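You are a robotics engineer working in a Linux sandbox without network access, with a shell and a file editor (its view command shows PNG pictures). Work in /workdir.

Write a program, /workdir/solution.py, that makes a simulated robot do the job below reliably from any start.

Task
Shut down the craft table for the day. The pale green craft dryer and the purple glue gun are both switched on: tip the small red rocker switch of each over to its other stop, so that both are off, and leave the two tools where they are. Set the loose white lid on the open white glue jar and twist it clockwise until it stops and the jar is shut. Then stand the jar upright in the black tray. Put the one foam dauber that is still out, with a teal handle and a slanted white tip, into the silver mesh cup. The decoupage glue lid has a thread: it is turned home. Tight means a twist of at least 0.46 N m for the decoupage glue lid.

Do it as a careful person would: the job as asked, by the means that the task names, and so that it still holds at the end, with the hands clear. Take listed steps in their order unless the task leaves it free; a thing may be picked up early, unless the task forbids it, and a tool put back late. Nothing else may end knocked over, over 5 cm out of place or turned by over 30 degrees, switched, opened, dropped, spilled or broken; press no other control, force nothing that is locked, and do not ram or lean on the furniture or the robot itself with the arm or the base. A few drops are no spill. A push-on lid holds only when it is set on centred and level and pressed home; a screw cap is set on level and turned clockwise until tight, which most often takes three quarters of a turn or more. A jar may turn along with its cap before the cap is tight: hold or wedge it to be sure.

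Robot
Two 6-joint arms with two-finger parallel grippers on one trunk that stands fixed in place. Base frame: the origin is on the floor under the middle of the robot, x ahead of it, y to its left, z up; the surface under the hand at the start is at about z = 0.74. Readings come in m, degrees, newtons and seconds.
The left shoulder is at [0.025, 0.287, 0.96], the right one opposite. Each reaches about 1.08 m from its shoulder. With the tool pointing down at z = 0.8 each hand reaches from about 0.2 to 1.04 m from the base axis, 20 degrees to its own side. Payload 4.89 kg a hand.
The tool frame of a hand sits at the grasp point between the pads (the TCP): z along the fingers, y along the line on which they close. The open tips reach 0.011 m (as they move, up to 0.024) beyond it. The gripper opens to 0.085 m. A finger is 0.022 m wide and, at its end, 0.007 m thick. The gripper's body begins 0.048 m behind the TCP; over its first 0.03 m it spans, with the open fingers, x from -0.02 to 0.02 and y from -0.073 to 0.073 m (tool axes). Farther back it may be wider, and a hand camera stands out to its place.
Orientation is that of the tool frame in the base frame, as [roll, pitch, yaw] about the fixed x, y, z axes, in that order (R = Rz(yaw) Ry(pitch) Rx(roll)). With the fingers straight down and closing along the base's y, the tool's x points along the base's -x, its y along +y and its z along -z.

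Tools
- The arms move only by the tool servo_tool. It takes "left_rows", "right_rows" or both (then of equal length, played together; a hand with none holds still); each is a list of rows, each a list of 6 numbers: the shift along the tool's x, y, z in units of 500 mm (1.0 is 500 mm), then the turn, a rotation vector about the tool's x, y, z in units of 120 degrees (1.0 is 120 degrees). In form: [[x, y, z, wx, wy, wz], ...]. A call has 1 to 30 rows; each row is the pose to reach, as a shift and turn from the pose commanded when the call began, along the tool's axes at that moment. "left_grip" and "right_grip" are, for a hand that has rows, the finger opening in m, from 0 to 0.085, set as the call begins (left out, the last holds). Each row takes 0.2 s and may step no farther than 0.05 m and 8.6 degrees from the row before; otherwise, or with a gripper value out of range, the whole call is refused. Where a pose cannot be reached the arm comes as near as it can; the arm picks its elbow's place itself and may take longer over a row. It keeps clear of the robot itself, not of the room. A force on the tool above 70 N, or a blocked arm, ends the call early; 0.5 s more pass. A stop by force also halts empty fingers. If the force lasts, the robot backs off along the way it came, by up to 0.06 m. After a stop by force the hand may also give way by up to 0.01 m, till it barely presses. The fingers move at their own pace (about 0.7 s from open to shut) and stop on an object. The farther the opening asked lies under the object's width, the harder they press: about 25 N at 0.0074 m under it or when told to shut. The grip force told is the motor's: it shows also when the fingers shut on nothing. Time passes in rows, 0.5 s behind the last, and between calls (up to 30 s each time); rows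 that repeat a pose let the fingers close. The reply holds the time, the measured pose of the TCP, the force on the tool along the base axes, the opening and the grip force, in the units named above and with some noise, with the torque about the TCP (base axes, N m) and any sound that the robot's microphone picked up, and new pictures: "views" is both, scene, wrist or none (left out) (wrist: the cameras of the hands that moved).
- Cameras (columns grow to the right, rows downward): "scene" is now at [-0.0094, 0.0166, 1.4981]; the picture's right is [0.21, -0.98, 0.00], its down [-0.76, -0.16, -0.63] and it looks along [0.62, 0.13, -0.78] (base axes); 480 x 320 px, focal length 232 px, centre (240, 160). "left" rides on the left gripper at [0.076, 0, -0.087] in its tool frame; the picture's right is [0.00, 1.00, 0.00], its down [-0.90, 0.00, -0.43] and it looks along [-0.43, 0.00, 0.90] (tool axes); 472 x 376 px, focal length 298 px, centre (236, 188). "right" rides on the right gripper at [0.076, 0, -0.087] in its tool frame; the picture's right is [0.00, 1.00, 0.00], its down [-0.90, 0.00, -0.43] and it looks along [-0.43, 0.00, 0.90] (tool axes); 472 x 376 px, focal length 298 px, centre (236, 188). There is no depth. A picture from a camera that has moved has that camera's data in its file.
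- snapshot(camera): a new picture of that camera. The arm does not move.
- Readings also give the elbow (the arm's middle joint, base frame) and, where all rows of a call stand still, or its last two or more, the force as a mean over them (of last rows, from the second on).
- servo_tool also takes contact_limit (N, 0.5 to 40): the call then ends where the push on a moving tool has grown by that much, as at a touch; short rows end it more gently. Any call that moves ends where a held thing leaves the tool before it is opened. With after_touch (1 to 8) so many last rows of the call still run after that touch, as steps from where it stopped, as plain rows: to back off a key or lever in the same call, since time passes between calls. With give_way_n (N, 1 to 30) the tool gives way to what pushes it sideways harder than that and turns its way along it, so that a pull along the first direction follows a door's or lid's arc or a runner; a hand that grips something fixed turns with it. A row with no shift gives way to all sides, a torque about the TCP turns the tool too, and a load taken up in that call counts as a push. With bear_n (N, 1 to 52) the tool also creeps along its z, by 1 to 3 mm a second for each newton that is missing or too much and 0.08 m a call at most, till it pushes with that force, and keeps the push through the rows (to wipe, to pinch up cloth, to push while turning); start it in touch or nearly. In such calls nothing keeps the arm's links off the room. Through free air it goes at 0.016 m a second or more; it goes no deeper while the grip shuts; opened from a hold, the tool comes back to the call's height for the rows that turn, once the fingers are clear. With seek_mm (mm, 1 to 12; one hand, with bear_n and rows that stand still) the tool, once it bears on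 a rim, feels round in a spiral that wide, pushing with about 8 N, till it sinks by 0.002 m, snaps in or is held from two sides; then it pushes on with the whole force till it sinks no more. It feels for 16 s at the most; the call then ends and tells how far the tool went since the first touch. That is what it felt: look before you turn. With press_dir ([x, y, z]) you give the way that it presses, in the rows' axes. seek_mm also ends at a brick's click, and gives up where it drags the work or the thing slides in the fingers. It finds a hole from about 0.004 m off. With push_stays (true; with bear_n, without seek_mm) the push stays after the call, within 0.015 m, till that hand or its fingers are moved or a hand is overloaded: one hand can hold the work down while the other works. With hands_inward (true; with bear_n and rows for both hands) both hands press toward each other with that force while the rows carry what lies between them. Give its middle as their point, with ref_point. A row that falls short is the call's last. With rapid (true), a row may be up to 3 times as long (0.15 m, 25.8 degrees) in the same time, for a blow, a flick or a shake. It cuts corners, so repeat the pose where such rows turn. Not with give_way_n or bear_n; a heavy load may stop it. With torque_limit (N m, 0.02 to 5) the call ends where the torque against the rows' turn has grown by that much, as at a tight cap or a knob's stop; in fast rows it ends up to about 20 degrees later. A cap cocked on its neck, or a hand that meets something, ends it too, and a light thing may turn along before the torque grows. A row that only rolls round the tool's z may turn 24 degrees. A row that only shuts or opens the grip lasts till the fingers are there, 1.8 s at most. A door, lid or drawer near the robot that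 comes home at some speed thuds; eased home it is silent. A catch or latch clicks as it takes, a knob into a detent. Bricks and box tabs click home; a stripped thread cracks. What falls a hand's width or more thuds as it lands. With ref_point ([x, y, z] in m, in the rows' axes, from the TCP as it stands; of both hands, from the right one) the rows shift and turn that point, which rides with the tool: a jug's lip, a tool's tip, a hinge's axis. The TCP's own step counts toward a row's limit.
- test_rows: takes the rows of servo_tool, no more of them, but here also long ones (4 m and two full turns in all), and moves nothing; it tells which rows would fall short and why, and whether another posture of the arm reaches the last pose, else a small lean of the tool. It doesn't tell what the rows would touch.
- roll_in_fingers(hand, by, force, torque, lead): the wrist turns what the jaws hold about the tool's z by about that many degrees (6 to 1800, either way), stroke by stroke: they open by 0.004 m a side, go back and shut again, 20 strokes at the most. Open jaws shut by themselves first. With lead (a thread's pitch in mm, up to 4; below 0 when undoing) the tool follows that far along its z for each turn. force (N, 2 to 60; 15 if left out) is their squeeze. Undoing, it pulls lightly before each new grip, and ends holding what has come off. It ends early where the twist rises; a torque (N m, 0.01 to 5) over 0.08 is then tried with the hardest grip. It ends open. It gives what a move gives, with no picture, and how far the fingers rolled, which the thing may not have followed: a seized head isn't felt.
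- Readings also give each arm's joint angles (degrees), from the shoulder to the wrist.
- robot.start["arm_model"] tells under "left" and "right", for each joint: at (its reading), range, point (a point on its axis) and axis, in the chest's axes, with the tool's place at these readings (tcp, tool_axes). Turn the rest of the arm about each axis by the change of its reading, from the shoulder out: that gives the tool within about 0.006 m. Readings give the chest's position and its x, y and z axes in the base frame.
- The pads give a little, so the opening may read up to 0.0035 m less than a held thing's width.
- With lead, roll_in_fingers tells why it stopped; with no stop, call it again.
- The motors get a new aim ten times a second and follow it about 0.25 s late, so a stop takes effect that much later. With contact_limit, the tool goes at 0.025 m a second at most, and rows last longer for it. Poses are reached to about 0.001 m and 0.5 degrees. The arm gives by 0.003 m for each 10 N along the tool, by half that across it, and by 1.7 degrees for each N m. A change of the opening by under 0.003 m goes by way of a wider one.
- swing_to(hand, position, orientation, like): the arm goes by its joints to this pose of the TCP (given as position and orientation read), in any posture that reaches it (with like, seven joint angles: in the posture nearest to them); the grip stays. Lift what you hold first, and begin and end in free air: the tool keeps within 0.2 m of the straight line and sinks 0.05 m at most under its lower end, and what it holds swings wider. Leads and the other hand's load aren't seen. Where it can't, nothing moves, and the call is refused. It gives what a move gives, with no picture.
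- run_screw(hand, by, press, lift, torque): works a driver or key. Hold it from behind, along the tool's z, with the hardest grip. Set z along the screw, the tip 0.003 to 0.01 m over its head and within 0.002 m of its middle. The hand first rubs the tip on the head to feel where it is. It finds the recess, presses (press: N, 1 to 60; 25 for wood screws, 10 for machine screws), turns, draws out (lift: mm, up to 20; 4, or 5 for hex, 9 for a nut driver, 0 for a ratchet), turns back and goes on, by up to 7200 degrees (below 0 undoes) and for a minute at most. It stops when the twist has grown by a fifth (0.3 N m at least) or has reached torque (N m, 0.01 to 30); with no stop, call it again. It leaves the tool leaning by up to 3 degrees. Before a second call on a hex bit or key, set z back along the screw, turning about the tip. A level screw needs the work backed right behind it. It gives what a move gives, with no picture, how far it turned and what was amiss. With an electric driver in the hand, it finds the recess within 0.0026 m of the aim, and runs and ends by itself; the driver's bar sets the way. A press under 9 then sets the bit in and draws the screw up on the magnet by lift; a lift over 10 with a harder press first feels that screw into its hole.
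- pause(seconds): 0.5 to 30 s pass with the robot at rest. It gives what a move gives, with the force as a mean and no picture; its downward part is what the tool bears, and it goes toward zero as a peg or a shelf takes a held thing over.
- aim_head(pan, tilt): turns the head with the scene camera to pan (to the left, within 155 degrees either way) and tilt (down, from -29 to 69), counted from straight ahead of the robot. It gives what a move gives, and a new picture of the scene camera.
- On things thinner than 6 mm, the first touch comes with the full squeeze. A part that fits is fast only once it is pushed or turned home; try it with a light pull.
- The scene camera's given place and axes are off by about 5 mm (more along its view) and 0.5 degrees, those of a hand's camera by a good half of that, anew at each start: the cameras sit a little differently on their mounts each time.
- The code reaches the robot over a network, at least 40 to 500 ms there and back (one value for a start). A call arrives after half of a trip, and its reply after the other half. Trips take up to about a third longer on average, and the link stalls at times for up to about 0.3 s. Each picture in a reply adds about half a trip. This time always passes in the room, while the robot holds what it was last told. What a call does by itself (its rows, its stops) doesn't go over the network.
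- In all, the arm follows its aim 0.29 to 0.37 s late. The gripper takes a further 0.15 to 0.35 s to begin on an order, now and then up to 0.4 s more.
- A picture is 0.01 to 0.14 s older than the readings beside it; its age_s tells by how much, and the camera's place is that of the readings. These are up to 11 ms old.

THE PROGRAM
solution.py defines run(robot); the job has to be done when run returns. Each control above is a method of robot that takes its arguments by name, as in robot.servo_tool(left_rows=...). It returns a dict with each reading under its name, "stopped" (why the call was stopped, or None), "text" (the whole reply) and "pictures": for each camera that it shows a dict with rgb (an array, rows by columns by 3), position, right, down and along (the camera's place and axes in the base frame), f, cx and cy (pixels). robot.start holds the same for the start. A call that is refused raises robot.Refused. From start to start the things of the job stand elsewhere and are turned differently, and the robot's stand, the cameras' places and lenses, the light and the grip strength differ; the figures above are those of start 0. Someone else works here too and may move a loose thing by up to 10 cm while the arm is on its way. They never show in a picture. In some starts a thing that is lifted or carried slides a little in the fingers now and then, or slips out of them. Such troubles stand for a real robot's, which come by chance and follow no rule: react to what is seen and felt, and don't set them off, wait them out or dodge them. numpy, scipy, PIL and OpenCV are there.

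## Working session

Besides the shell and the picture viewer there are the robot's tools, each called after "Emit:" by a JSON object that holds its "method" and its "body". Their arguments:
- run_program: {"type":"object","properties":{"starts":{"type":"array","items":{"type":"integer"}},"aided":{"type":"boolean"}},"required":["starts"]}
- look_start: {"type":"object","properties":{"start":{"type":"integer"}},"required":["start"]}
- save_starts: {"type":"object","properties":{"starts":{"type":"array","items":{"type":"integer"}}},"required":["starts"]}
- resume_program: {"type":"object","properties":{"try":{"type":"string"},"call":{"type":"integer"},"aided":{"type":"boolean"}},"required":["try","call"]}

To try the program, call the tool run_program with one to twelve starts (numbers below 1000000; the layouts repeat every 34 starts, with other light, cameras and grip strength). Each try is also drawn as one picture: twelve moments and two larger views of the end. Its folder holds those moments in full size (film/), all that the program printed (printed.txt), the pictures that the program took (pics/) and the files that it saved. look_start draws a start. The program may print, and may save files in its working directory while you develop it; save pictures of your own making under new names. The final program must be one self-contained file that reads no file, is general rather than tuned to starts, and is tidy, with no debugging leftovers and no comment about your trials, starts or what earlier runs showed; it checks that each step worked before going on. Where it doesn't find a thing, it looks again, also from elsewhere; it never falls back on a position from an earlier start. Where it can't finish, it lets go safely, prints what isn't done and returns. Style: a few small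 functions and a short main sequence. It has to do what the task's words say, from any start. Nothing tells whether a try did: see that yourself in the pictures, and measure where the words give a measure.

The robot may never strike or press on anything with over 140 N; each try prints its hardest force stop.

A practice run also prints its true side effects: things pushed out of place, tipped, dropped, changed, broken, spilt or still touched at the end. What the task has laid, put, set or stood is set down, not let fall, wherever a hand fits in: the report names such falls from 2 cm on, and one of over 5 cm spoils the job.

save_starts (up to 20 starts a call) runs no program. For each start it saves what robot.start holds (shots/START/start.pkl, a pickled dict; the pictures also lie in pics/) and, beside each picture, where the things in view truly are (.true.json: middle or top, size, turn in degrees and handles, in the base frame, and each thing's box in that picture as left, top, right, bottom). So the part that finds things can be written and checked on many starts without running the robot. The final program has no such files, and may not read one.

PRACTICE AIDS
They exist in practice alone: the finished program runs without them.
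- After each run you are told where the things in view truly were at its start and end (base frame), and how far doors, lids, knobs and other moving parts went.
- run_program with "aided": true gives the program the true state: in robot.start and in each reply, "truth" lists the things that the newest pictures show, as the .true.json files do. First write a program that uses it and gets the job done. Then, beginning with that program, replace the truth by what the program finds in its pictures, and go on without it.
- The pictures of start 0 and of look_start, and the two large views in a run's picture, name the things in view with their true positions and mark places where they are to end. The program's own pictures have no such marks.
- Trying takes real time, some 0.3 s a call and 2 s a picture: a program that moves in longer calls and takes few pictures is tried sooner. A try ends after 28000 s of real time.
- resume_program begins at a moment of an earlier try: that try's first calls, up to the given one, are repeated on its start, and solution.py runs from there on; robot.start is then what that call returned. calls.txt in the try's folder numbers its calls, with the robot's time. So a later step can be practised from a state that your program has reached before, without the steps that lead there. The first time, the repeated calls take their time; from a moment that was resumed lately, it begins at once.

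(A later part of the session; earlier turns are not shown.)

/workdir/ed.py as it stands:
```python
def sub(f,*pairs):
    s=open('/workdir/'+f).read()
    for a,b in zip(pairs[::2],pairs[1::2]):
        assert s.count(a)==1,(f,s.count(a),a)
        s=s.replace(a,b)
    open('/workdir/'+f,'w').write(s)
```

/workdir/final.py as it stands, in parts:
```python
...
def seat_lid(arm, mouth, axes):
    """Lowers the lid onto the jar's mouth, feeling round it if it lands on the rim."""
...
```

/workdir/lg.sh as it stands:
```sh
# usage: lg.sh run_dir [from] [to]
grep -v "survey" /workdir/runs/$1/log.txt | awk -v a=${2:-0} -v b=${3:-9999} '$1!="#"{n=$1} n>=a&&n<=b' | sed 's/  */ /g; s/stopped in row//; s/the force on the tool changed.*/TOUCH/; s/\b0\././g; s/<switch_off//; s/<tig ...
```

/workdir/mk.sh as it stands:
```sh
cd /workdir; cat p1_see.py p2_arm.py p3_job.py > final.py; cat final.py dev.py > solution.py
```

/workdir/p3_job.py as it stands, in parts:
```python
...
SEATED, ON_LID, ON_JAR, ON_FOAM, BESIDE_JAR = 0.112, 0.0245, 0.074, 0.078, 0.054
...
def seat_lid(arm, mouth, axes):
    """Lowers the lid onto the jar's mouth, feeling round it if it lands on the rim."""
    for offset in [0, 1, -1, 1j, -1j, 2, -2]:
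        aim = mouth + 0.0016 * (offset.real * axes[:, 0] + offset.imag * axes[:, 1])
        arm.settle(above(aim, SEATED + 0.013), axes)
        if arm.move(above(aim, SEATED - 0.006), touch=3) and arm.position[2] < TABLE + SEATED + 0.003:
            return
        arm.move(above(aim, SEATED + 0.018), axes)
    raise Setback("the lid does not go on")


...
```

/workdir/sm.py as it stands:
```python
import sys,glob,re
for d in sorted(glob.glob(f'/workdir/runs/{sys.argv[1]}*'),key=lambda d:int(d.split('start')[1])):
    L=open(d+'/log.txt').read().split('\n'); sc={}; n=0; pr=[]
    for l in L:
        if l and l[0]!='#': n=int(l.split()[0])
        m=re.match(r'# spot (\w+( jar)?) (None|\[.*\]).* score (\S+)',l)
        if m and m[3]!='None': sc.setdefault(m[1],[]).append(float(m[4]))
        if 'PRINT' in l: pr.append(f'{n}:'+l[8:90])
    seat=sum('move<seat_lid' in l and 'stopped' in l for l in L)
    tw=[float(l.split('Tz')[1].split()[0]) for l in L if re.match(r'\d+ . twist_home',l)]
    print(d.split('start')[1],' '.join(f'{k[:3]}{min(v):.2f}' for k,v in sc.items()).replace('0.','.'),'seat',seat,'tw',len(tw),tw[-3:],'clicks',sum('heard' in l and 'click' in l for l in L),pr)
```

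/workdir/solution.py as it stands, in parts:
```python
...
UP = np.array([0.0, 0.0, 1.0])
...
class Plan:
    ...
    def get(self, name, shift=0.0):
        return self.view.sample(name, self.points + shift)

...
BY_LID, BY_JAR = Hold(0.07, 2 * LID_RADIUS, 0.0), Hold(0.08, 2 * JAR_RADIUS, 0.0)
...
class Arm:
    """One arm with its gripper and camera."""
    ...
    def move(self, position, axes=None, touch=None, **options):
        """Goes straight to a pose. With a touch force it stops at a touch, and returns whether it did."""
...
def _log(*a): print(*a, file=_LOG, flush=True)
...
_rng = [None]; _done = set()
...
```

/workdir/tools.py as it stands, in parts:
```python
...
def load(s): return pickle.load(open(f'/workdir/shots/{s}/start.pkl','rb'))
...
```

```bash
cd /workdir && sh mk.sh; python3 sm.py 020; for s in 34 47 39; do echo == $s; grep -B9 "PRINT Setback: \(it slipped\|the left\)" runs/020_start$s/log.txt | sed 's/  */ /g' | cut -c1-200; done; for s in 44 53; do echo == $s; grep -B6 "not to be seen" runs/020_start$s/log.txt | sed 's/  */ /g' | cut -c1-170; done
```

```text
34 dry.66 gun.58 lid.84 ope.75 tra.63 cup.51 dau.59 cap.78 seat 1 tw 20 [0.06, 0.65, 0.75] clicks 2 ['150:Setback: forced tray', '196:Setback: it slipped out of the fingers', '272:All done.']
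36 dry.57 gun.59 lid.84 ope.70 tra.61 cup.46 dau.51 cap.76 seat 1 tw 21 [0.53, 0.64, 0.74] clicks 2 ['189:All done.']
39 dry.64 gun.47 lid.84 ope.74 tra.62 cup.45 dau.62 cap.65 seat 1 tw 20 [0.05, 0.62, 0.69] clicks 2 ['158:Setback: forced tray', '222:Setback: the left arm fell short', '278:All done.']
44 dry.52 gun.59 lid.84 ope.60 tra.62 cup.51 dau.49 cap.52 seat 1 tw 20 [0.03, 0.54, 0.71] clicks 2 ['151:Setback: the capped jar is not to be seen', '221:Setback: the cup has been moved', '279:All done.']
47 dry.62 gun.52 lid.84 ope.81 tra.47 cup.53 dau.28 cap.70 seat 5 tw 22 [0.41, 0.54, 0.81] clicks 2 ['74:Setback: it slipped out of the fingers', '245:All done.']
53 dry.69 gun.52 lid.84 ope.72 tra.62 cup.43 dau.57 cap.82 seat 1 tw 20 [0.04, 0.65, 0.75] clicks 2 ['74:Setback: the open jar is not to be seen', '222:Setback: the dauber is not to be seen', '269:Setback: the cup has been moved', '327:All done.']
== 34
# choose right [ 0.6753 -0.1871 0.814 ] yaw/lean/roll 30 0 0 cpu 0.0
191 r move<travel<approach<_approach2<stow_jar [ 0.6761 -0.1871 0.9697] F [0.1 1.1 0.4] Tz 0.02 w 0.0852 0.1 
192 r move<travel<approach<_approach2<stow_jar [ 0.6761 -0.187 0.9436] F [ 0.1 -0.6 -0.2] Tz -0.03 w 0.0852 0.0 
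193 r look<approach<_approach2<stow_jar [ 0.6761 -0.1871 0.9437] F [ 0. -0.1 0.2] Tz 0.02 w 0.0852 0.1 
# spot capped jar [ 0.6763 -0.1881 0.841 ] score 0.84
# fit grey [ 0.6759 -0.1878 0.841 ] 0.0 moved [-0.4063 0.3125]
194 r move<settle<take<stow_jar [ 0.6756 -0.1879 0.814 ] F [ 0.4 -0.1 -0.7] Tz -0.04 w 0.0802 0.0 
195 r grip<take<stow_jar [ 0.6757 -0.1879 0.8142] F [-0.1 -0.3 0.9] Tz 0.01 w 0.0552 26.5 
196 r move<stow_jar [ 0.6751 -0.1879 0.939 ] F [-0.2 -0.2 0.4] Tz -0.02 w 0.0 19.7 stopped in row 5 (right hand): the held thing left the tool; the commanded pose is now the measured one
# PRINT Setback: it slipped out of the fingers
== 47
69 r move<travel<approach<_approach2<set_lid [ 0.6613 -0.0197 0.9708] F [0.4 0. 0.5] Tz 0.01 w 0.0853 0.0 
70 r move<travel<approach<_approach2<set_lid [ 0.6599 -0.0205 0.8552] F [-0.1 0.2 -0.3] Tz -0.03 w 0.0853 0.0 
71 r look<approach<_approach2<set_lid [ 0.66 -0.0205 0.8554] F [ 0.7 -0.9 0.2] Tz -0.04 w 0.0853 0.1 
# spot lid [ 0.6606 -0.02 0.755 ] score 0.84
# fit grey [ 0.6606 -0.02 0.755 ] 0.0 moved [0.0026 0.0221]
72 r move<settle<take<set_lid [ 0.6606 -0.0192 0.7649] F [-0.1 0.1 0.2] Tz -0.01 w 0.0704 0.1 
73 r grip<take<set_lid [ 0.6602 -0.0192 0.7651] F [ 0. -1.2 2.8] Tz -0.03 w 0.0508 24.2 
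# SHIFT open jar [ 0.0178 -0.0398 0. ]
74 r move<travel<approach<_approach2<set_lid [ 0.6611 -0.0185 0.8926] F [ 1. 0.2 -0.3] Tz 0.01 w 0.0 19.1 stopped in row 5 (right hand): the held thing left the tool; the commanded pose is now the mea
# PRINT Setback: it slipped out of the fingers
== 39
# spot cup [0.8189 0.1886 0.843 ] score 0.68
# choose left [0.8373 0.177 0.8368] yaw/lean/roll 0 10 23 cpu 0.7
# SHIFT dauber [-0.019 0.0906 0. ]
# choose left [ 0.4875 -0.2791 0.8328] yaw/lean/roll 30 10 23 cpu 0.0
218 l move<travel<approach<_approach2<stow_dauber [ 0.4192 -0.2918 0.973 ] F [0.1 0.2 0.4] Tz 0.02 w 0.0851 0.0 
219 l move<travel<approach<_approach2<stow_dauber [ 0.4201 -0.2911 0.9461] F [ 0.1 -0.6 -0.4] Tz 0.03 w 0.0851 0.1 
220 l move<travel<approach<_approach2<stow_dauber [ 0.4201 -0.2911 0.9463] F [-0.4 -0.5 0.5] Tz -0.03 w 0.0851 0.0 
221 l move<travel<approach<_approach2<stow_dauber [ 0.4201 -0.2911 0.9462] F [-0.3 0.3 0.6] Tz 0.0 w 0.0851 0.0 
222 l move<travel<approach<_approach2<stow_dauber [ 0.4201 -0.2911 0.9462] F [0.2 0. 0.3] Tz 0.0 w 0.0851 0.0 
# PRINT Setback: the left arm fell short
== 44
# SHIFT capped jar [-0.0666 0.0664 0. ]
# choose right [ 0.4578 -0.078 0.814 ] yaw/lean/roll 0 0 0 cpu 0.0
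149 r move<travel<approach<_approach2<stow_jar [ 0.4574 -0.0792 0.9726] F [-0.1 0.5 0.5] Tz 0.03 w 0.0852 0.0 
150 r move<travel<approach<_approach2<stow_jar [ 0.4582 -0.0782 0.9442] F [ 0.3 -0.2 -0.2] Tz -0.02 w 0.0852 0.0 
151 r look<approach<_approach2<stow_jar [ 0.4583 -0.0782 0.9444] F [0.3 0.1 0.4] Tz 0.0 w 0.0852 0.1 
# spot capped jar None score 0.33
# PRINT Setback: the capped jar is not to be seen
== 53
71 l grip<take<set_lid [0.6098 0.13 0.7643] F [ 0.3 0.2 -1.2] Tz 0.0 w 0.051 42.7 
# SHIFT open jar [-0.0598 0.0484 0. ]
72 l move<travel<approach<_approach2<set_lid [0.6111 0.1293 0.8927] F [ 1.1 0. -0.1] Tz 0.0 w 0.051 42.8 
73 l move<travel<approach<_approach2<set_lid [0.6038 0.0106 0.8898] F [-1. 0.6 -1. ] Tz 0.02 w 0.051 42.8 
74 l look<approach<_approach2<set_lid [0.6039 0.0108 0.8898] F [-0.1 0.2 -0.4] Tz 0.02 w 0.051 42.7 
# spot open jar None score 0.2
# PRINT Setback: the open jar is not to be seen
--
# SHIFT dauber [0.0791 0.0245 0. ]
# choose left [ 0.682 -0.1047 0.833 ] yaw/lean/roll 1 0 0 cpu 0.0
220 l move<travel<approach<_approach2<stow_dauber [ 0.621 -0.1062 0.964 ] F [-0.2 0.5 -0.3] Tz 0.04 w 0.0849 0.1 
221 l move<travel<approach<_approach2<stow_dauber [ 0.6228 -0.1047 0.8998] F [ 0.3 -0.3 -0.2] Tz 0.02 w 0.0849 0.0 
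222 l look<approach<_approach2<stow_dauber [ 0.6228 -0.1048 0.9 ] F [ 0. 0. -0.5] Tz -0.02 w 0.0849 0.0 
# spot dauber None score 0.1
# PRINT Setback: the dauber is not to be seen
```

```bash
cd /workdir && sh lg.sh 020_start47 108 150 150 | sed 's/<_approach2//' | grep -v "^# spot \(dryer\|gun\|tray\|cup\|blue\|daub\|upt\|lying\)" | head -48; echo; sh lg.sh 019_start4 105 131 150 | grep -v "^# spot \(dryer\|gun\|tray\|cup\|blue\|daub\|upt\|lying\)"
```

```text
108 r move<travel<approach [ .6638 -.0183 .8529] F [-.4 -.8 . ] Tz .01 w .0854 .0 
109 r look<approach [ .6638 -.0183 .8532] F [-.5 .7 -.6] Tz -.03 w .0854 .1 
# spot lid [ .6629 -.0191 .755 ] score .84
# fit grey [ .6629 -.0193 .755 ] .0 moved [ .0755 -.2487]
110 r move<settle<take [ .663 -.0186 .7649] F [-.3 .1 -1. ] Tz -.01 w .0704 .0 
111 r grip<take [ .663 -.0186 .7651] F [-.5 -.3 -.9] Tz .02 w .0497 23.8 
112 r move<travel<approach [ .6623 -.018 .8924] F [ .1 .9 -.1] Tz .0 w .0497 23.9 
113 r move<travel<approach [ .7015 -.1826 .8902] F [-.4 .1 -.3] Tz .03 w .0497 23.4 
114 r look<approach [ .7016 -.1824 .8903] F [-.5 -.4 . ] Tz .01 w .0497 23.9 
# spot open jar [ .6599 -.1812 .836 ] score .81
# fit grey [ .6597 -.1816 .836 ] .0 moved [-.1667 -.4753]
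115 r move [ .6605 -.1806 .884 ] F [ .1 .1 -.3] Tz -.03 w .0497 24.4 
116 r move<settle<seat_lid [ .659 -.1807 .8647] F [-.2 .1 -.5] Tz -.03 w .0497 23.6 
117 r move<seat_lid [ .6593 -.1811 .8613] F [-.9 .1 -.1] Tz .02 w .0497 24.2  3 (right hand): TOUCH
118 r move<seat_lid [ .6593 -.1822 .8702] F [. .1 .1] Tz -.02 w .0497 23.6 
119 r move<settle<seat_lid [ .6572 -.1803 .8652] F [-.5 -.2 .8] Tz -.01 w .0497 23.6 
120 r move<settle<seat_lid [ .6581 -.1811 .8642] F [-.2 .3 .2] Tz -.02 w .0497 23.7 
121 r move<seat_lid [ .6587 -.1811 .8606] F [-.5 . -.2] Tz .0 w .0497 24.2  3 (right hand): TOUCH
122 r move<seat_lid [ .6569 -.1805 .8703] F [ .1 -.5 . ] Tz -.02 w .0497 24.0 
123 r move<settle<seat_lid [ .6614 -.1808 .8649] F [-.1 -.1 .6] Tz .01 w .0497 24.3 
124 r move<seat_lid [ .6616 -.1808 .8608] F [ .7 -.1 .2] Tz .01 w .0497 23.4  3 (right hand): TOUCH
125 r move<seat_lid [ .6614 -.1808 .8702] F [ .1 .2 -.5] Tz .03 w .0497 23.3 
126 r move<settle<seat_lid [ .6594 -.1794 .8652] F [ .3 -1. -.4] Tz .0 w .0497 23.7 
127 r move<seat_lid [ .6593 -.1794 .8611] F [-.1 . 1.2] Tz -.01 w .0497 23.9  3 (right hand): TOUCH
128 r move<seat_lid [ .659 -.1784 .8694] F [ .4 -1. -.2] Tz .0 w .0497 23.7 
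129 r move<settle<seat_lid [ .6597 -.1823 .8653] F [ . -.7 .4] Tz -.03 w .0497 24.0 
130 r move<seat_lid [ .6601 -.1825 .8521] F [.7 .1 .6] Tz -.01 w .0497 23.8  5 (right hand): TOUCH
131 r grip [ .6587 -.1827 .8524] F [-.3 .5 .3] Tz -.01 w .0699 .0 
132 r move [ .6596 -.1821 .9506] F [-.3 .7 -.8] Tz -.01 w .0846 .2 
133 r look [ .6597 -.1821 .9505] F [. .7 .1] Tz -.05 w .0846 .2 
# spot capped jar [ .6606 -.1822 .841 ] score .78
# choose left [ .6606 -.1822 .794 ] yaw/lean/roll -50 78 180 cpu .0
134 r move<travel<park<clear_hands [ .6601 -.1829 .9699] F [.6 .2 .3] Tz -.01 w .0846 .1 
135 r move<travel<park<clear_hands [ .3606 -.419 1.1026] F [ .7 . -.9] Tz .0 w .0846 .2 
136 l swing [ .6038 -.1149 1.0427] F [-.1 .1 . ] Tz -.02 w .0853 .0 
137 l move [ .6026 -.1125 .8939] F [-.1 -.9 -.1] Tz .01 w .0853 .1 
138 l move<settle [ .6055 -.1163 .8113] F [ . -.8 -.5] Tz -.02 w .0853 .2 
139 l move<settle [ .6045 -.1152 .8121] F [-.2 .5 -.2] Tz -.01 w .0853 .0 
140 r move<travel [ .6625 -.1836 1.0369] F [ .6 .3 -.1] Tz .0 w .0846 .1 
141 r move<travel [ .6569 -.1824 .9509] F [-.8 -.1 -.5] Tz .02 w .0846 .0 
142 r look [ .6569 -.1825 .951 ] F [-.4 -.3 .7] Tz .0 w .0846 .0 
# spot capped jar [ .6586 -.1829 .841 ] score .82
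# fit grey [ .6583 -.1835 .841 ] .0 moved [-.3568 -.638 ]
143 l move<settle [ .66 -.1865 .7931] F [-.2 -.6 .6] Tz -.01 w .0853 .1 
144 l grip [ .66 -.1864 .7933] F [-.1 -.2 -.9] Tz .0 w .0552 23.5 
145 r look [ .657 -.1824 .951 ] F [-.2 .1 -.4] Tz .0 w .0846 .1 
# spot capped jar [ .6576 -.1847 .841 ] score .84
# fit grey [ .6573 -.1847 .841 ] .0 moved [-.2188 -.0299]

105 r move<travel<approach [ .6447 -.0313 .9651] F [-.2 -.2 -.3] Tz .03 w .0853 .0 
106 r move<travel<approach [ .6455 -.0321 .8546] F [ .1 . -.2] Tz .01 w .0853 .1 
107 r look<approach [ .6457 -.0322 .8546] F [ .5 .7 -.5] Tz -.01 w .0853 .0 
# spot lid [ .646 -.0303 .755 ] score .84
# fit grey [ .6466 -.0303 .755 ] .0 moved [.5547 .0417]
108 r move<settle<take [ .6443 -.0293 .7646] F [ .5 .1 -.8] Tz -.02 w .0706 .1 
109 r move<settle<take [ .6469 -.0309 .7649] F [ .1 .4 -.2] Tz -.04 w .0706 .0 
110 r grip<take [ .6469 -.0309 .7648] F [.5 .6 .9] Tz -.01 w .0509 23.0 
111 r move<travel<approach [ .6459 -.0287 .8947] F [ .4 .4 -.4] Tz .0 w .0509 23.3 
112 r move<travel<approach [ .5588 -.1994 .8899] F [ .5 -.1 -.9] Tz .02 w .0509 23.4 
113 r look<approach [ .5588 -.1992 .8899] F [-.2 . .1] Tz -.01 w .0509 23.3 
# spot open jar [ .5195 -.1968 .836 ] score .82
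# fit grey [ .5195 -.1968 .836 ] .0 moved [ .0352 -.0104]
114 r move [ .519 -.1975 .8814] F [ .3 -.5 -.3] Tz .01 w .0509 24.0 
115 r move<settle<seat_lid [ .5194 -.1969 .8658] F [ . -.1 1.4] Tz .0 w .0509 23.1 
116 r move<settle<seat_lid [ .5204 -.1972 .865 ] F [-.1 . . ] Tz -.03 w .0509 24.0 
117 r move<seat_lid [ .5205 -.1973 .8596] F [ .2 -.4 -.6] Tz -.01 w .0509 23.2  4 (right hand): TOUCH
118 r move<seat_lid [ .5192 -.1977 .8704] F [-.6 .1 -.2] Tz .01 w .0509 23.0 
119 r move<settle<seat_lid [ .5173 -.1971 .8654] F [ .1 -.1 -.4] Tz -.02 w .0509 23.6 
120 r move<settle<seat_lid [ .5173 -.1972 .8655] F [ .6 -.2 -.3] Tz .0 w .0509 23.6 
121 r move<settle<seat_lid [ .5182 -.1967 .8643] F [-.6 -.3 .4] Tz .0 w .0509 23.8 
122 r move<seat_lid [ .5184 -.1978 .8627] F [.6 .4 .7] Tz -.01 w .0509 24.3  3 (right hand): TOUCH
123 r move<seat_lid [ .5182 -.1966 .8714] F [.1 .7 . ] Tz .0 w .0509 23.0 
124 r move<settle<seat_lid [ .5211 -.1972 .8654] F [-.5 -.4 .6] Tz .01 w .0509 23.9 
125 r move<seat_lid [ .5221 -.1976 .8598] F [-1.2 -.2 .2] Tz -.02 w .0509 23.6  4 (right hand): TOUCH
126 r move<seat_lid [ .5212 -.1978 .871 ] F [-.2 .9 . ] Tz .03 w .0509 24.0 
127 r move<settle<seat_lid [ .5199 -.196 .8656] F [-.5 -.6 .3] Tz .0 w .0509 23.6 
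128 r move<seat_lid [ .5209 -.1954 .8523] F [-.7 -.8 -.1] Tz -.02 w .0509 23.7  6 (right hand): TOUCH
129 r grip [ .5207 -.1955 .8533] F [.3 .5 .4] Tz .01 w .0708 .1 
130 r move [ .5181 -.2006 .9526] F [ 1.2 -.1 .2] Tz .0 w .0849 .1 
131 r look [ .5182 -.2006 .9524] F [.8 .9 .9] Tz .01 w .0849 .1 
# spot capped jar [ .5177 -.1948 .841 ] score .47
# choose left [ .5177 -.1948 .794 ] yaw/lean/roll -50 78 180 cpu .0
```

```bash
cd /workdir && cat runs/01[4789]*/log.txt runs/020*/log.txt 2>/dev/null | grep "move<seat_lid" | grep stopped | sed 's/.*seat_lid<[a-z_]* \[//; s/\].*//' | awk '{printf "%.1f\n", ($3-0.852)*1000}' | sort -n | tr '\n' ' '; echo; for d in runs/018* runs/019* runs/020*; do grep -c "move<seat_lid.*stopped" $d/log.txt; done | tr '\n' ' '; echo; sh lg.sh 020_start36 90 140 140 | grep twist
```

```text
-2.2 -1.2 -1.0 -1.0 -1.0 -0.9 -0.9 -0.9 -0.8 -0.7 -0.6 -0.5 -0.5 -0.4 -0.4 -0.3 -0.3 -0.3 -0.3 -0.3 -0.2 -0.2 -0.2 -0.2 -0.1 -0.1 -0.1 0.0 0.0 0.1 0.1 0.1 0.3 0.5 0.5 0.6 0.6 7.4 7.6 7.7 7.8 8.2 8.3 8.6 8.6 8.6 8.6 8.6 8.7 8.7 8.8 8.8 8.8 8.8 9.1 9.3 10.7 
1 1 1 1 1 4 1 1 0 1 1 2 1 1 4 1 1 1 1 1 1 1 1 1 5 1 
93 r move<settle<twist_home [.4714 .0132 .8514] F [-.8 -.1 -.4] Tz -.02 w .064 .1 
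94 r grip<twist_home [.4714 .0127 .8517] F [ .9 -1.3 .7] Tz .0 w .0505 34.6 
95 r twist_home [.4714 .0129 .8515] F [-1.6 -1.1 4.6] Tz .07 w .0505 34.6 
96 r twist_home [.4714 .0128 .8514] F [ .4 -.5 3.3] Tz .04 w .0505 34.0 
97 r twist_home [.4714 .0127 .8513] F [-.6 -1.4 3.2] Tz .06 w .0505 34.7 
98 r twist_home [.4714 .0128 .8511] F [ . -1.4 3.6] Tz .07 w .0505 34.9 
99 r twist_home [.4713 .0128 .8509] F [ .4 -2.1 2.9] Tz .04 w .0505 34.2 
100 r twist_home [.4711 .0126 .851 ] F [-.2 -2.6 3.2] Tz .04 w .0505 34.8 
101 r grip<twist_home [.4711 .0126 .8497] F [-.2 -.4 -.4] Tz .0 w .0645 .0 
102 r move<twist_home [.4716 .013 .8499] F [-.2 -.6 .4] Tz -.01 w .0645 .0 
103 r move<settle<twist_home [.4716 .013 .8499] F [-.1 -.4 -.4] Tz -.02 w .0645 .1 
104 r move<settle<twist_home [.4707 .0131 .8511] F [-.5 .7 -.3] Tz -.01 w .0645 .0 
105 r grip<twist_home [.4707 .0126 .8514] F [ . .7 -.4] Tz .02 w .0497 34.6 
106 r twist_home [.4708 .0129 .8512] F [-1.3 . 4.3] Tz .07 w .0497 35.0 
107 r twist_home [.4709 .0131 .851 ] F [-.5 .1 3.9] Tz .06 w .0497 34.6 
108 r twist_home [.471 .0132 .8509] F [-.7 .5 4.5] Tz .05 w .0497 34.9 
109 r twist_home [.4712 .0132 .8507] F [.3 1.1 2.5] Tz .09 w .0497 34.8 
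110 r twist_home [.4712 .0134 .8504] F [.9 .2 2.7] Tz .03 w .0497 35.2 
111 r twist_home [.4714 .0134 .8502] F [.1 .2 3.2] Tz .04 w .0497 34.9 
112 r grip<twist_home [.4712 .0131 .8489] F [-.6 .4 -.1] Tz .02 w .0636 .0 
113 r move<twist_home [.4706 .0132 .8492] F [ . -.7 .6] Tz -.04 w .0636 .0 
114 r move<settle<twist_home [.4707 .0118 .849 ] F [-.1 -.2 -.2] Tz .02 w .0636 .0 
115 r move<settle<twist_home [.471 .0121 .8494] F [-.5 -.3 -.5] Tz -.01 w .0636 .3 
116 r grip<twist_home [.4712 .0125 .8496] F [-.5 . -.5] Tz -.04 w .0504 34.3 
117 r twist_home [.4712 .0127 .8494] F [-.4 -.4 4.4] Tz .02 w .0504 34.6 
118 r twist_home [.4713 .0128 .8493] F [-.6 .7 3. ] Tz .02 w .0504 34.6 
119 r twist_home [.4713 .0128 .8491] F [-.2 2.5 1.4] Tz .02 w .0504 34.4 
120 r twist_home [.4713 .0129 .8491] F [.8 2.1 3. ] Tz .06 w .0504 34.9 
121 r twist_home [.4714 .013 .8489] F [.6 3. 4.6] Tz .04 w .0504 34.7 
122 r twist_home [.4715 .013 .8488] F [-.7 2.1 4.8] Tz .03 w .0504 34.5 
123 r grip<twist_home [.4716 .0131 .8488] F [-.6 .7 .5] Tz .0 w .0643 .0 
124 r move<twist_home [.4716 .0122 .8469] F [ .4 .4 -.8] Tz -.02 w .0643 .0 
125 r move<settle<twist_home [.4706 .0124 .8489] F [-.3 .2 .5] Tz .01 w .0643 .1 
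126 r grip<twist_home [.4707 .0128 .8491] F [.3 .1 3.3] Tz .03 w .0508 35.3 
127 r twist_home [.4705 .0129 .849 ] F [-.5 .2 2.6] Tz .53 w .0508 34.5 
128 r twist_home [.4703 .0128 .849 ] F [ .4 -1.1 3.1] Tz .64 w .0508 34.2 
129 r twist_home [.4703 .0127 .8489] F [-.4 -.9 3.1] Tz .74 w .0508 34.7 
```

```bash
cd /workdir && cat > e11.py <<'E'
from ed import sub
sub('p3_job.py',
'[0, 1, -1, 1j, -1j, 2, -2]','[0, 1, -1, 1j, -1j, 1 + 1j, -1 - 1j, 1 - 1j, -1 + 1j, 2, -2, 2j, -2j]',
'TABLE + SEATED + 0.003:','TABLE + SEATED + 0.005:')
E
python3 e11.py; cat > d5.py <<'E'

# ---- practice only: things sit askew and low in the fingers
_take = Arm.take; _done = set(); _rng = [None]
def _take2(self, position, axes, hold):
    if hold in _done: return _take(self, position, axes, hold)
    _done.add(hold)
    if _rng[0] is None: _rng[0] = np.random.default_rng(int(position[0] * 1e7))
    tilt = _rng[0].choice([-1, 1]) * _rng[0].uniform(4, 10); up = _rng[0].uniform(0, 1) * {BY_LID: .004, BY_JAR: .012}.get(hold, .006)
    _log('# ASKEW', hold, round(tilt, 1), round(up * 1000, 1))
    turned = axes @ Rotation.from_euler('y', tilt, degrees=True).as_matrix()
    _take(self, position + up * UP + .015 * (axes[:, 2] - turned[:, 2]), turned, hold)
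    self.move(position + .03 * UP, turned); self.move(position + .04 * UP, axes)
    self.load = self.load[0], position, axes
Arm.take = _take2
E
sh mk.sh; cat d5.py >> solution.py; python3 -m py_compile solution.py
```

```text
(no output)
```

Emit:
{"method": "run_program", "body": {"starts": [38,45,48,49,50,51]}}

```text
start 38: the program ran to its end; ended at 479 s after 195 calls; force stops 0; side effects: none; picture: runs/021_start38/film.png
truly, at the start (base frame, m): craft dryer switch middle [0.946, -0.226, 0.801], turned to 10.0 degrees (shut -10.0, open 10.0); glue gun switch middle [1.019, -0.005, 0.753], turned to 10.0 degrees (shut -10.0, open 10.0); decoupage glue jar middle [0.519, -0.197, 0.788], turned 22.0 degrees; black drip tray top [0.388, 0.014, 0.743], turned 96.0 degrees; chisel foam dauber middle [0.519, -0.328, 0.76], turned 87.0 degrees; mesh pen cup middle [0.868, 0.239, 0.792], turned -90.0 degrees; chisel foam dauber head middle [0.518, -0.332, 0.803]; masking tape roll middle [0.47, 0.15, 0.746], turned -90.0 degrees; white o letter middle [0.764, -0.301, 0.743], turned -94.0 degrees; house-shaped wooden box middle [0.693, 0.211, 0.758], turned -130.0 degrees; red house plaque middle [0.689, 0.207, 0.749], turned -130.0 degrees; white h letter middle [0.76, -0.241, 0.743], turned -87.0 degrees; decoupage glue lid middle [0.66, -0.02, 0.747], turned -90.0 degrees; black drip tray middle [0.389, 0.014, 0.748], turned 96.0 degrees; black candle holder middle [0.788, 0.22, 0.799], turned -90.0 degrees; green o letter middle [0.76, -0.173, 0.743], turned -84.0 degrees
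truly, at the end (base frame, m): decoupage glue jar middle [0.381, 0.015, 0.792], turned 26.0 degrees; mesh pen cup middle [0.873, 0.235, 0.792], turned -93.0 degrees
truly, parts that move: craft dryer switch turns from -10 (shut) to 10 (open) degrees: 10 at the start, -10 to 10 on the way, -10 at the end; glue gun switch turns from -10 (shut) to 10 (open) degrees: 10 at the start, -10 to 10 on the way, -10 at the end; glue gun trigger turns from 0 (shut) to 16 (open) degrees: -0 at the start, -0 to -0 on the way, -0 at the end; glue stick in the gun slides from 0 (shut) to 48 (open) mm: 0 at the start, 0 to 0 on the way, 0 at the end
All done.

start 45: the program ran to its end; ended at 738 s after 302 calls; force stops 0; side effects: none; picture: runs/021_start45/film.png
truly, at the start (base frame, m): craft dryer switch middle [0.896, -0.176, 0.801], turned to 10.0 degrees (shut -10.0, open 10.0); decoupage glue jar middle [0.489, -0.054, 0.788], turned 105.0 degrees; black drip tray top [0.341, -0.073, 0.743], turned -62.0 degrees; chisel foam dauber middle [0.585, -0.162, 0.76], turned 81.0 degrees; mesh pen cup middle [0.818, 0.289, 0.792], turned -90.0 degrees; chisel foam dauber head middle [0.584, -0.166, 0.803]; house-shaped wooden box middle [0.643, 0.261, 0.758], turned -130.0 degrees; red house plaque middle [0.639, 0.257, 0.749], turned -130.0 degrees; masking tape roll middle [0.42, 0.2, 0.746], turned -90.0 degrees; decoupage glue lid middle [0.61, 0.03, 0.747], turned -90.0 degrees; black candle holder middle [0.738, 0.27, 0.799], turned -90.0 degrees; red h letter middle [0.71, 0.065, 0.743], turned -86.0 degrees; round foam dauber head middle [0.802, 0.278, 0.804]; red o letter middle [0.714, 0.005, 0.743], turned -95.0 degrees; short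 foam dauber head middle [0.817, 0.308, 0.793]
truly, at the end (base frame, m): craft dryer switch middle [0.896, -0.176, 0.801], turned to -10.0 degrees (shut -10.0, open 10.0); decoupage glue jar middle [0.343, -0.072, 0.792], turned 104.0 degrees; mesh pen cup middle [0.803, 0.286, 0.792], turned -96.0 degrees; masking tape roll middle [0.42, 0.2, 0.746], turned -90.0 degrees; decoupage glue lid middle [0.343, -0.072, 0.836], turned -80.0 degrees
truly, parts that move: craft dryer switch turns from -10 (shut) to 10 (open) degrees: 10 at the start, -10 to 10 on the way, -10 at the end; glue gun switch turns from -10 (shut) to 10 (open) degrees: 10 at the start, -10 to 10 on the way, -10 at the end; glue stick in the gun slides from 0 (shut) to 48 (open) mm: 0 at the start, 0 to 0 on the way, 0 at the end; glue gun trigger turns from 0 (shut) to 16 (open) degrees: -0 at the start, -0 to -0 on the way, -0 at the end
Setback: the dauber does not go into the cup
All done.

start 48: the program ran to its end; ended at 687 s after 282 calls; force stops 0; side effects: none; picture: runs/021_start48/film.png
truly, at the start (base frame, m): craft dryer switch middle [0.896, -0.276, 0.801], turned to 10.0 degrees (shut -10.0, open 10.0); glue gun switch middle [0.969, -0.055, 0.753], turned to 10.0 degrees (shut -10.0, open 10.0); decoupage glue jar middle [0.535, -0.09, 0.788], turned 25.0 degrees; black drip tray top [0.326, -0.17, 0.743], turned 146.0 degrees; chisel foam dauber middle [0.497, -0.378, 0.76], turned -60.0 degrees; mesh pen cup middle [0.818, 0.189, 0.792], turned -90.0 degrees; chisel foam dauber head middle [0.495, -0.375, 0.803]; house-shaped wooden box middle [0.643, 0.161, 0.758], turned -130.0 degrees; red house plaque middle [0.639, 0.157,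 0.749], turned -130.0 degrees; black candle holder middle [0.737, 0.17, 0.799], turned -90.0 degrees; masking tape roll middle [0.42, 0.1, 0.746], turned -90.0 degrees; round foam dauber head middle [0.802, 0.178, 0.804]; black drip tray middle [0.327, -0.169, 0.748], turned 146.0 degrees; short foam dauber head middle [0.817, 0.208, 0.793]
truly, at the end (base frame, m): glue gun switch middle [0.969, -0.055, 0.753], turned to -10.0 degrees (shut -10.0, open 10.0); decoupage glue jar middle [0.316, -0.166, 0.792], turned 24.0 degrees; black drip tray top [0.326, -0.17, 0.743], turned 146.0 degrees; chisel foam dauber middle [0.835, 0.204, 0.764], turned -3.0 degrees; mesh pen cup middle [0.815, 0.202, 0.792], turned -85.0 degrees; decoupage glue lid middle [0.316, -0.166, 0.836], turned -80.0 degrees; black drip tray middle [0.327, -0.169, 0.748], turned 146.0 degrees
truly, parts that move: craft dryer switch turns from -10 (shut) to 10 (open) degrees: 10 at the start, -10 to 10 on the way, -10 at the end; glue gun switch turns from -10 (shut) to 10 (open) degrees: 10 at the start, -10 to 10 on the way, -10 at the end; glue stick in the gun slides from 0 (shut) to 48 (open) mm: 0 at the start, 0 to 0 on the way, 0 at the end; glue gun trigger turns from 0 (shut) to 16 (open) degrees: -0 at the start, -0 to -0 on the way, -0 at the end
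Setback: the dauber does not go into the cup
Setback: no hand can get there
All done.

start 49: the program ran to its end; ended at 408 s after 186 calls; force stops 0; side effects: none; picture: runs/021_start49/film.png
truly, at the start (base frame, m): craft dryer switch middle [0.946, -0.226, 0.801], turned to 10.0 degrees (shut -10.0, open 10.0); glue gun switch middle [1.019, -0.005, 0.753], turned to 10.0 degrees (shut -10.0, open 10.0); decoupage glue jar middle [0.55, -0.073, 0.788], turned -175.0 degrees; black drip tray top [0.348, -0.073, 0.743], turned 5.0 degrees; chisel foam dauber middle [0.567, 0.021, 0.76], turned -60.0 degrees; mesh pen cup middle [0.868, 0.239, 0.792], turned -90.0 degrees; chisel foam dauber head middle [0.565, 0.024, 0.803]; house-shaped wooden box middle [0.693, 0.211, 0.758], turned -130.0 degrees; red house plaque middle [0.689, 0.207, 0.749], turned -130.0 degrees; black candle holder middle [0.788, 0.22, 0.799], turned -90.0 degrees; round foam dauber head middle [0.852, 0.228, 0.804]; masking tape roll middle [0.47, 0.15, 0.746], turned -90.0 degrees; decoupage glue lid middle [0.66, -0.02, 0.747], turned -90.0 degrees; red h letter middle [0.76, 0.015, 0.743], turned -86.0 degrees; short foam dauber head middle [0.867, 0.258, 0.793]; red o letter middle [0.764, -0.045, 0.743], turned -95.0 degrees
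truly, at the end (base frame, m): decoupage glue jar middle [0.351, -0.079, 0.792], turned -175.0 degrees; chisel foam dauber middle [0.888, 0.225, 0.764], turned -91.0 degrees; mesh pen cup middle [0.871, 0.236, 0.792], turned -92.0 degrees; decoupage glue lid middle [0.351, -0.079, 0.836], turned -78.0 degrees
truly, parts that move: craft dryer switch turns from -10 (shut) to 10 (open) degrees: 10 at the start, -10 to 10 on the way, -10 at the end; glue gun switch turns from -10 (shut) to 10 (open) degrees: 10 at the start, -10 to 10 on the way, -10 at the end; glue stick in the gun slides from 0 (shut) to 48 (open) mm: 0 at the start, 0 to 0 on the way, 0 at the end; glue gun trigger turns from 0 (shut) to 16 (open) degrees: -0 at the start, -0 to -0 on the way, -0 at the end
All done.

start 50: the program ran to its end; ended at 388 s after 178 calls; force stops 0; side effects: none; picture: runs/021_start50/film.png
truly, at the start (base frame, m): craft dryer switch middle [0.946, -0.276, 0.801], turned to 10.0 degrees (shut -10.0, open 10.0); glue gun switch middle [1.019, -0.055, 0.753], turned to 10.0 degrees (shut -10.0, open 10.0); decoupage glue jar middle [0.616, -0.229, 0.788], turned -60.0 degrees; black drip tray top [0.426, -0.169, 0.743], turned -99.0 degrees; chisel foam dauber middle [0.529, -0.287, 0.76], turned 41.0 degrees; mesh pen cup middle [0.868, 0.189, 0.792], turned -90.0 degrees; chisel foam dauber head middle [0.526, -0.289, 0.803]; masking tape roll middle [0.47, 0.1, 0.746], turned -90.0 degrees; house-shaped wooden box middle [0.693, 0.161, 0.758], turned -130.0 degrees; red house plaque middle [0.689, 0.157, 0.749], turned -130.0 degrees; black candle holder middle [0.787, 0.17, 0.799], turned -90.0 degrees; white o letter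 middle [0.764, -0.351, 0.743], turned -94.0 degrees; round foam dauber head middle [0.852, 0.178, 0.804]; decoupage glue lid middle [0.66, -0.07, 0.747], turned -90.0 degrees; white h letter middle [0.76, -0.291, 0.743], turned -87.0 degrees
truly, at the end (base frame, m): glue gun switch middle [1.019, -0.055, 0.753], turned to -10.0 degrees (shut -10.0, open 10.0); decoupage glue jar middle [0.413, -0.172, 0.792], turned -59.0 degrees; chisel foam dauber middle [0.887, 0.181, 0.764], turned 9.0 degrees; mesh pen cup middle [0.871, 0.188, 0.792], turned -89.0 degrees; decoupage glue lid middle [0.413, -0.172, 0.836], turned -83.0 degrees; black drip tray middle [0.425, -0.169, 0.748], turned -99.0 degrees
truly, parts that move: craft dryer switch turns from -10 (shut) to 10 (open) degrees: 10 at the start, -10 to 10 on the way, -10 at the end; glue gun switch turns from -10 (shut) to 10 (open) degrees: 10 at the start, -10 to 10 on the way, -10 at the end; glue gun trigger turns from 0 (shut) to 16 (open) degrees: -0 at the start, -0 to -0 on the way, -0 at the end; glue stick in the gun slides from 0 (shut) to 48 (open) mm: 0 at the start, 0 to 0 on the way, 0 at the end
All done.

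start 51: the program ran to its end; ended at 419 s after 183 calls; force stops 0; side effects: none; picture: runs/021_start51/film.png
truly, at the start (base frame, m): craft dryer switch middle [0.896, -0.176, 0.801], turned to 10.0 degrees (shut -10.0, open 10.0); decoupage glue jar middle [0.505, -0.019, 0.788], turned -98.0 degrees; black drip tray top [0.332, -0.009, 0.743], turned -69.0 degrees; chisel foam dauber middle [0.514, -0.22, 0.76], turned -26.0 degrees; mesh pen cup middle [0.818, 0.289, 0.792], turned -90.0 degrees; chisel foam dauber head middle [0.511, -0.218, 0.803]; house-shaped wooden box middle [0.643, 0.261, 0.758], turned -130.0 degrees; red house plaque middle [0.639, 0.257, 0.749], turned -130.0 degrees; masking tape roll middle [0.42, 0.2, 0.746], turned -90.0 degrees; black candle holder middle [0.738, 0.27, 0.799], turned -90.0 degrees; decoupage glue lid middle [0.61, 0.03, 0.747], turned -90.0 degrees; white o letter middle [0.714, -0.251, 0.743], turned -94.0 degrees; white h letter middle [0.71, -0.191, 0.743], turned -87.0 degrees; round foam dauber head middle [0.802, 0.278, 0.804]; red h letter middle [0.71, 0.065, 0.743], turned -86.0 degrees; green o letter middle [0.71, -0.123, 0.743], turned -84.0 degrees
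truly, at the end (base frame, m): decoupage glue jar middle [0.324, -0.009, 0.792], turned -101.0 degrees; mesh pen cup middle [0.821, 0.288, 0.792], turned -89.0 degrees; masking tape roll middle [0.42, 0.2, 0.746], turned -90.0 degrees
truly, parts that move: craft dryer switch turns from -10 (shut) to 10 (open) degrees: 10 at the start, -10 to 10 on the way, -10 at the end; glue gun trigger turns from 0 (shut) to 16 (open) degrees: -0 at the start, -0 to -0 on the way, -0 at the end; glue gun switch turns from -10 (shut) to 10 (open) degrees: 10 at the start, -10 to 10 on the way, -10 at the end; glue stick in the gun slides from 0 (shut) to 48 (open) mm: 0 at the start, 0 to 0 on the way, 0 at the end
All done.
```

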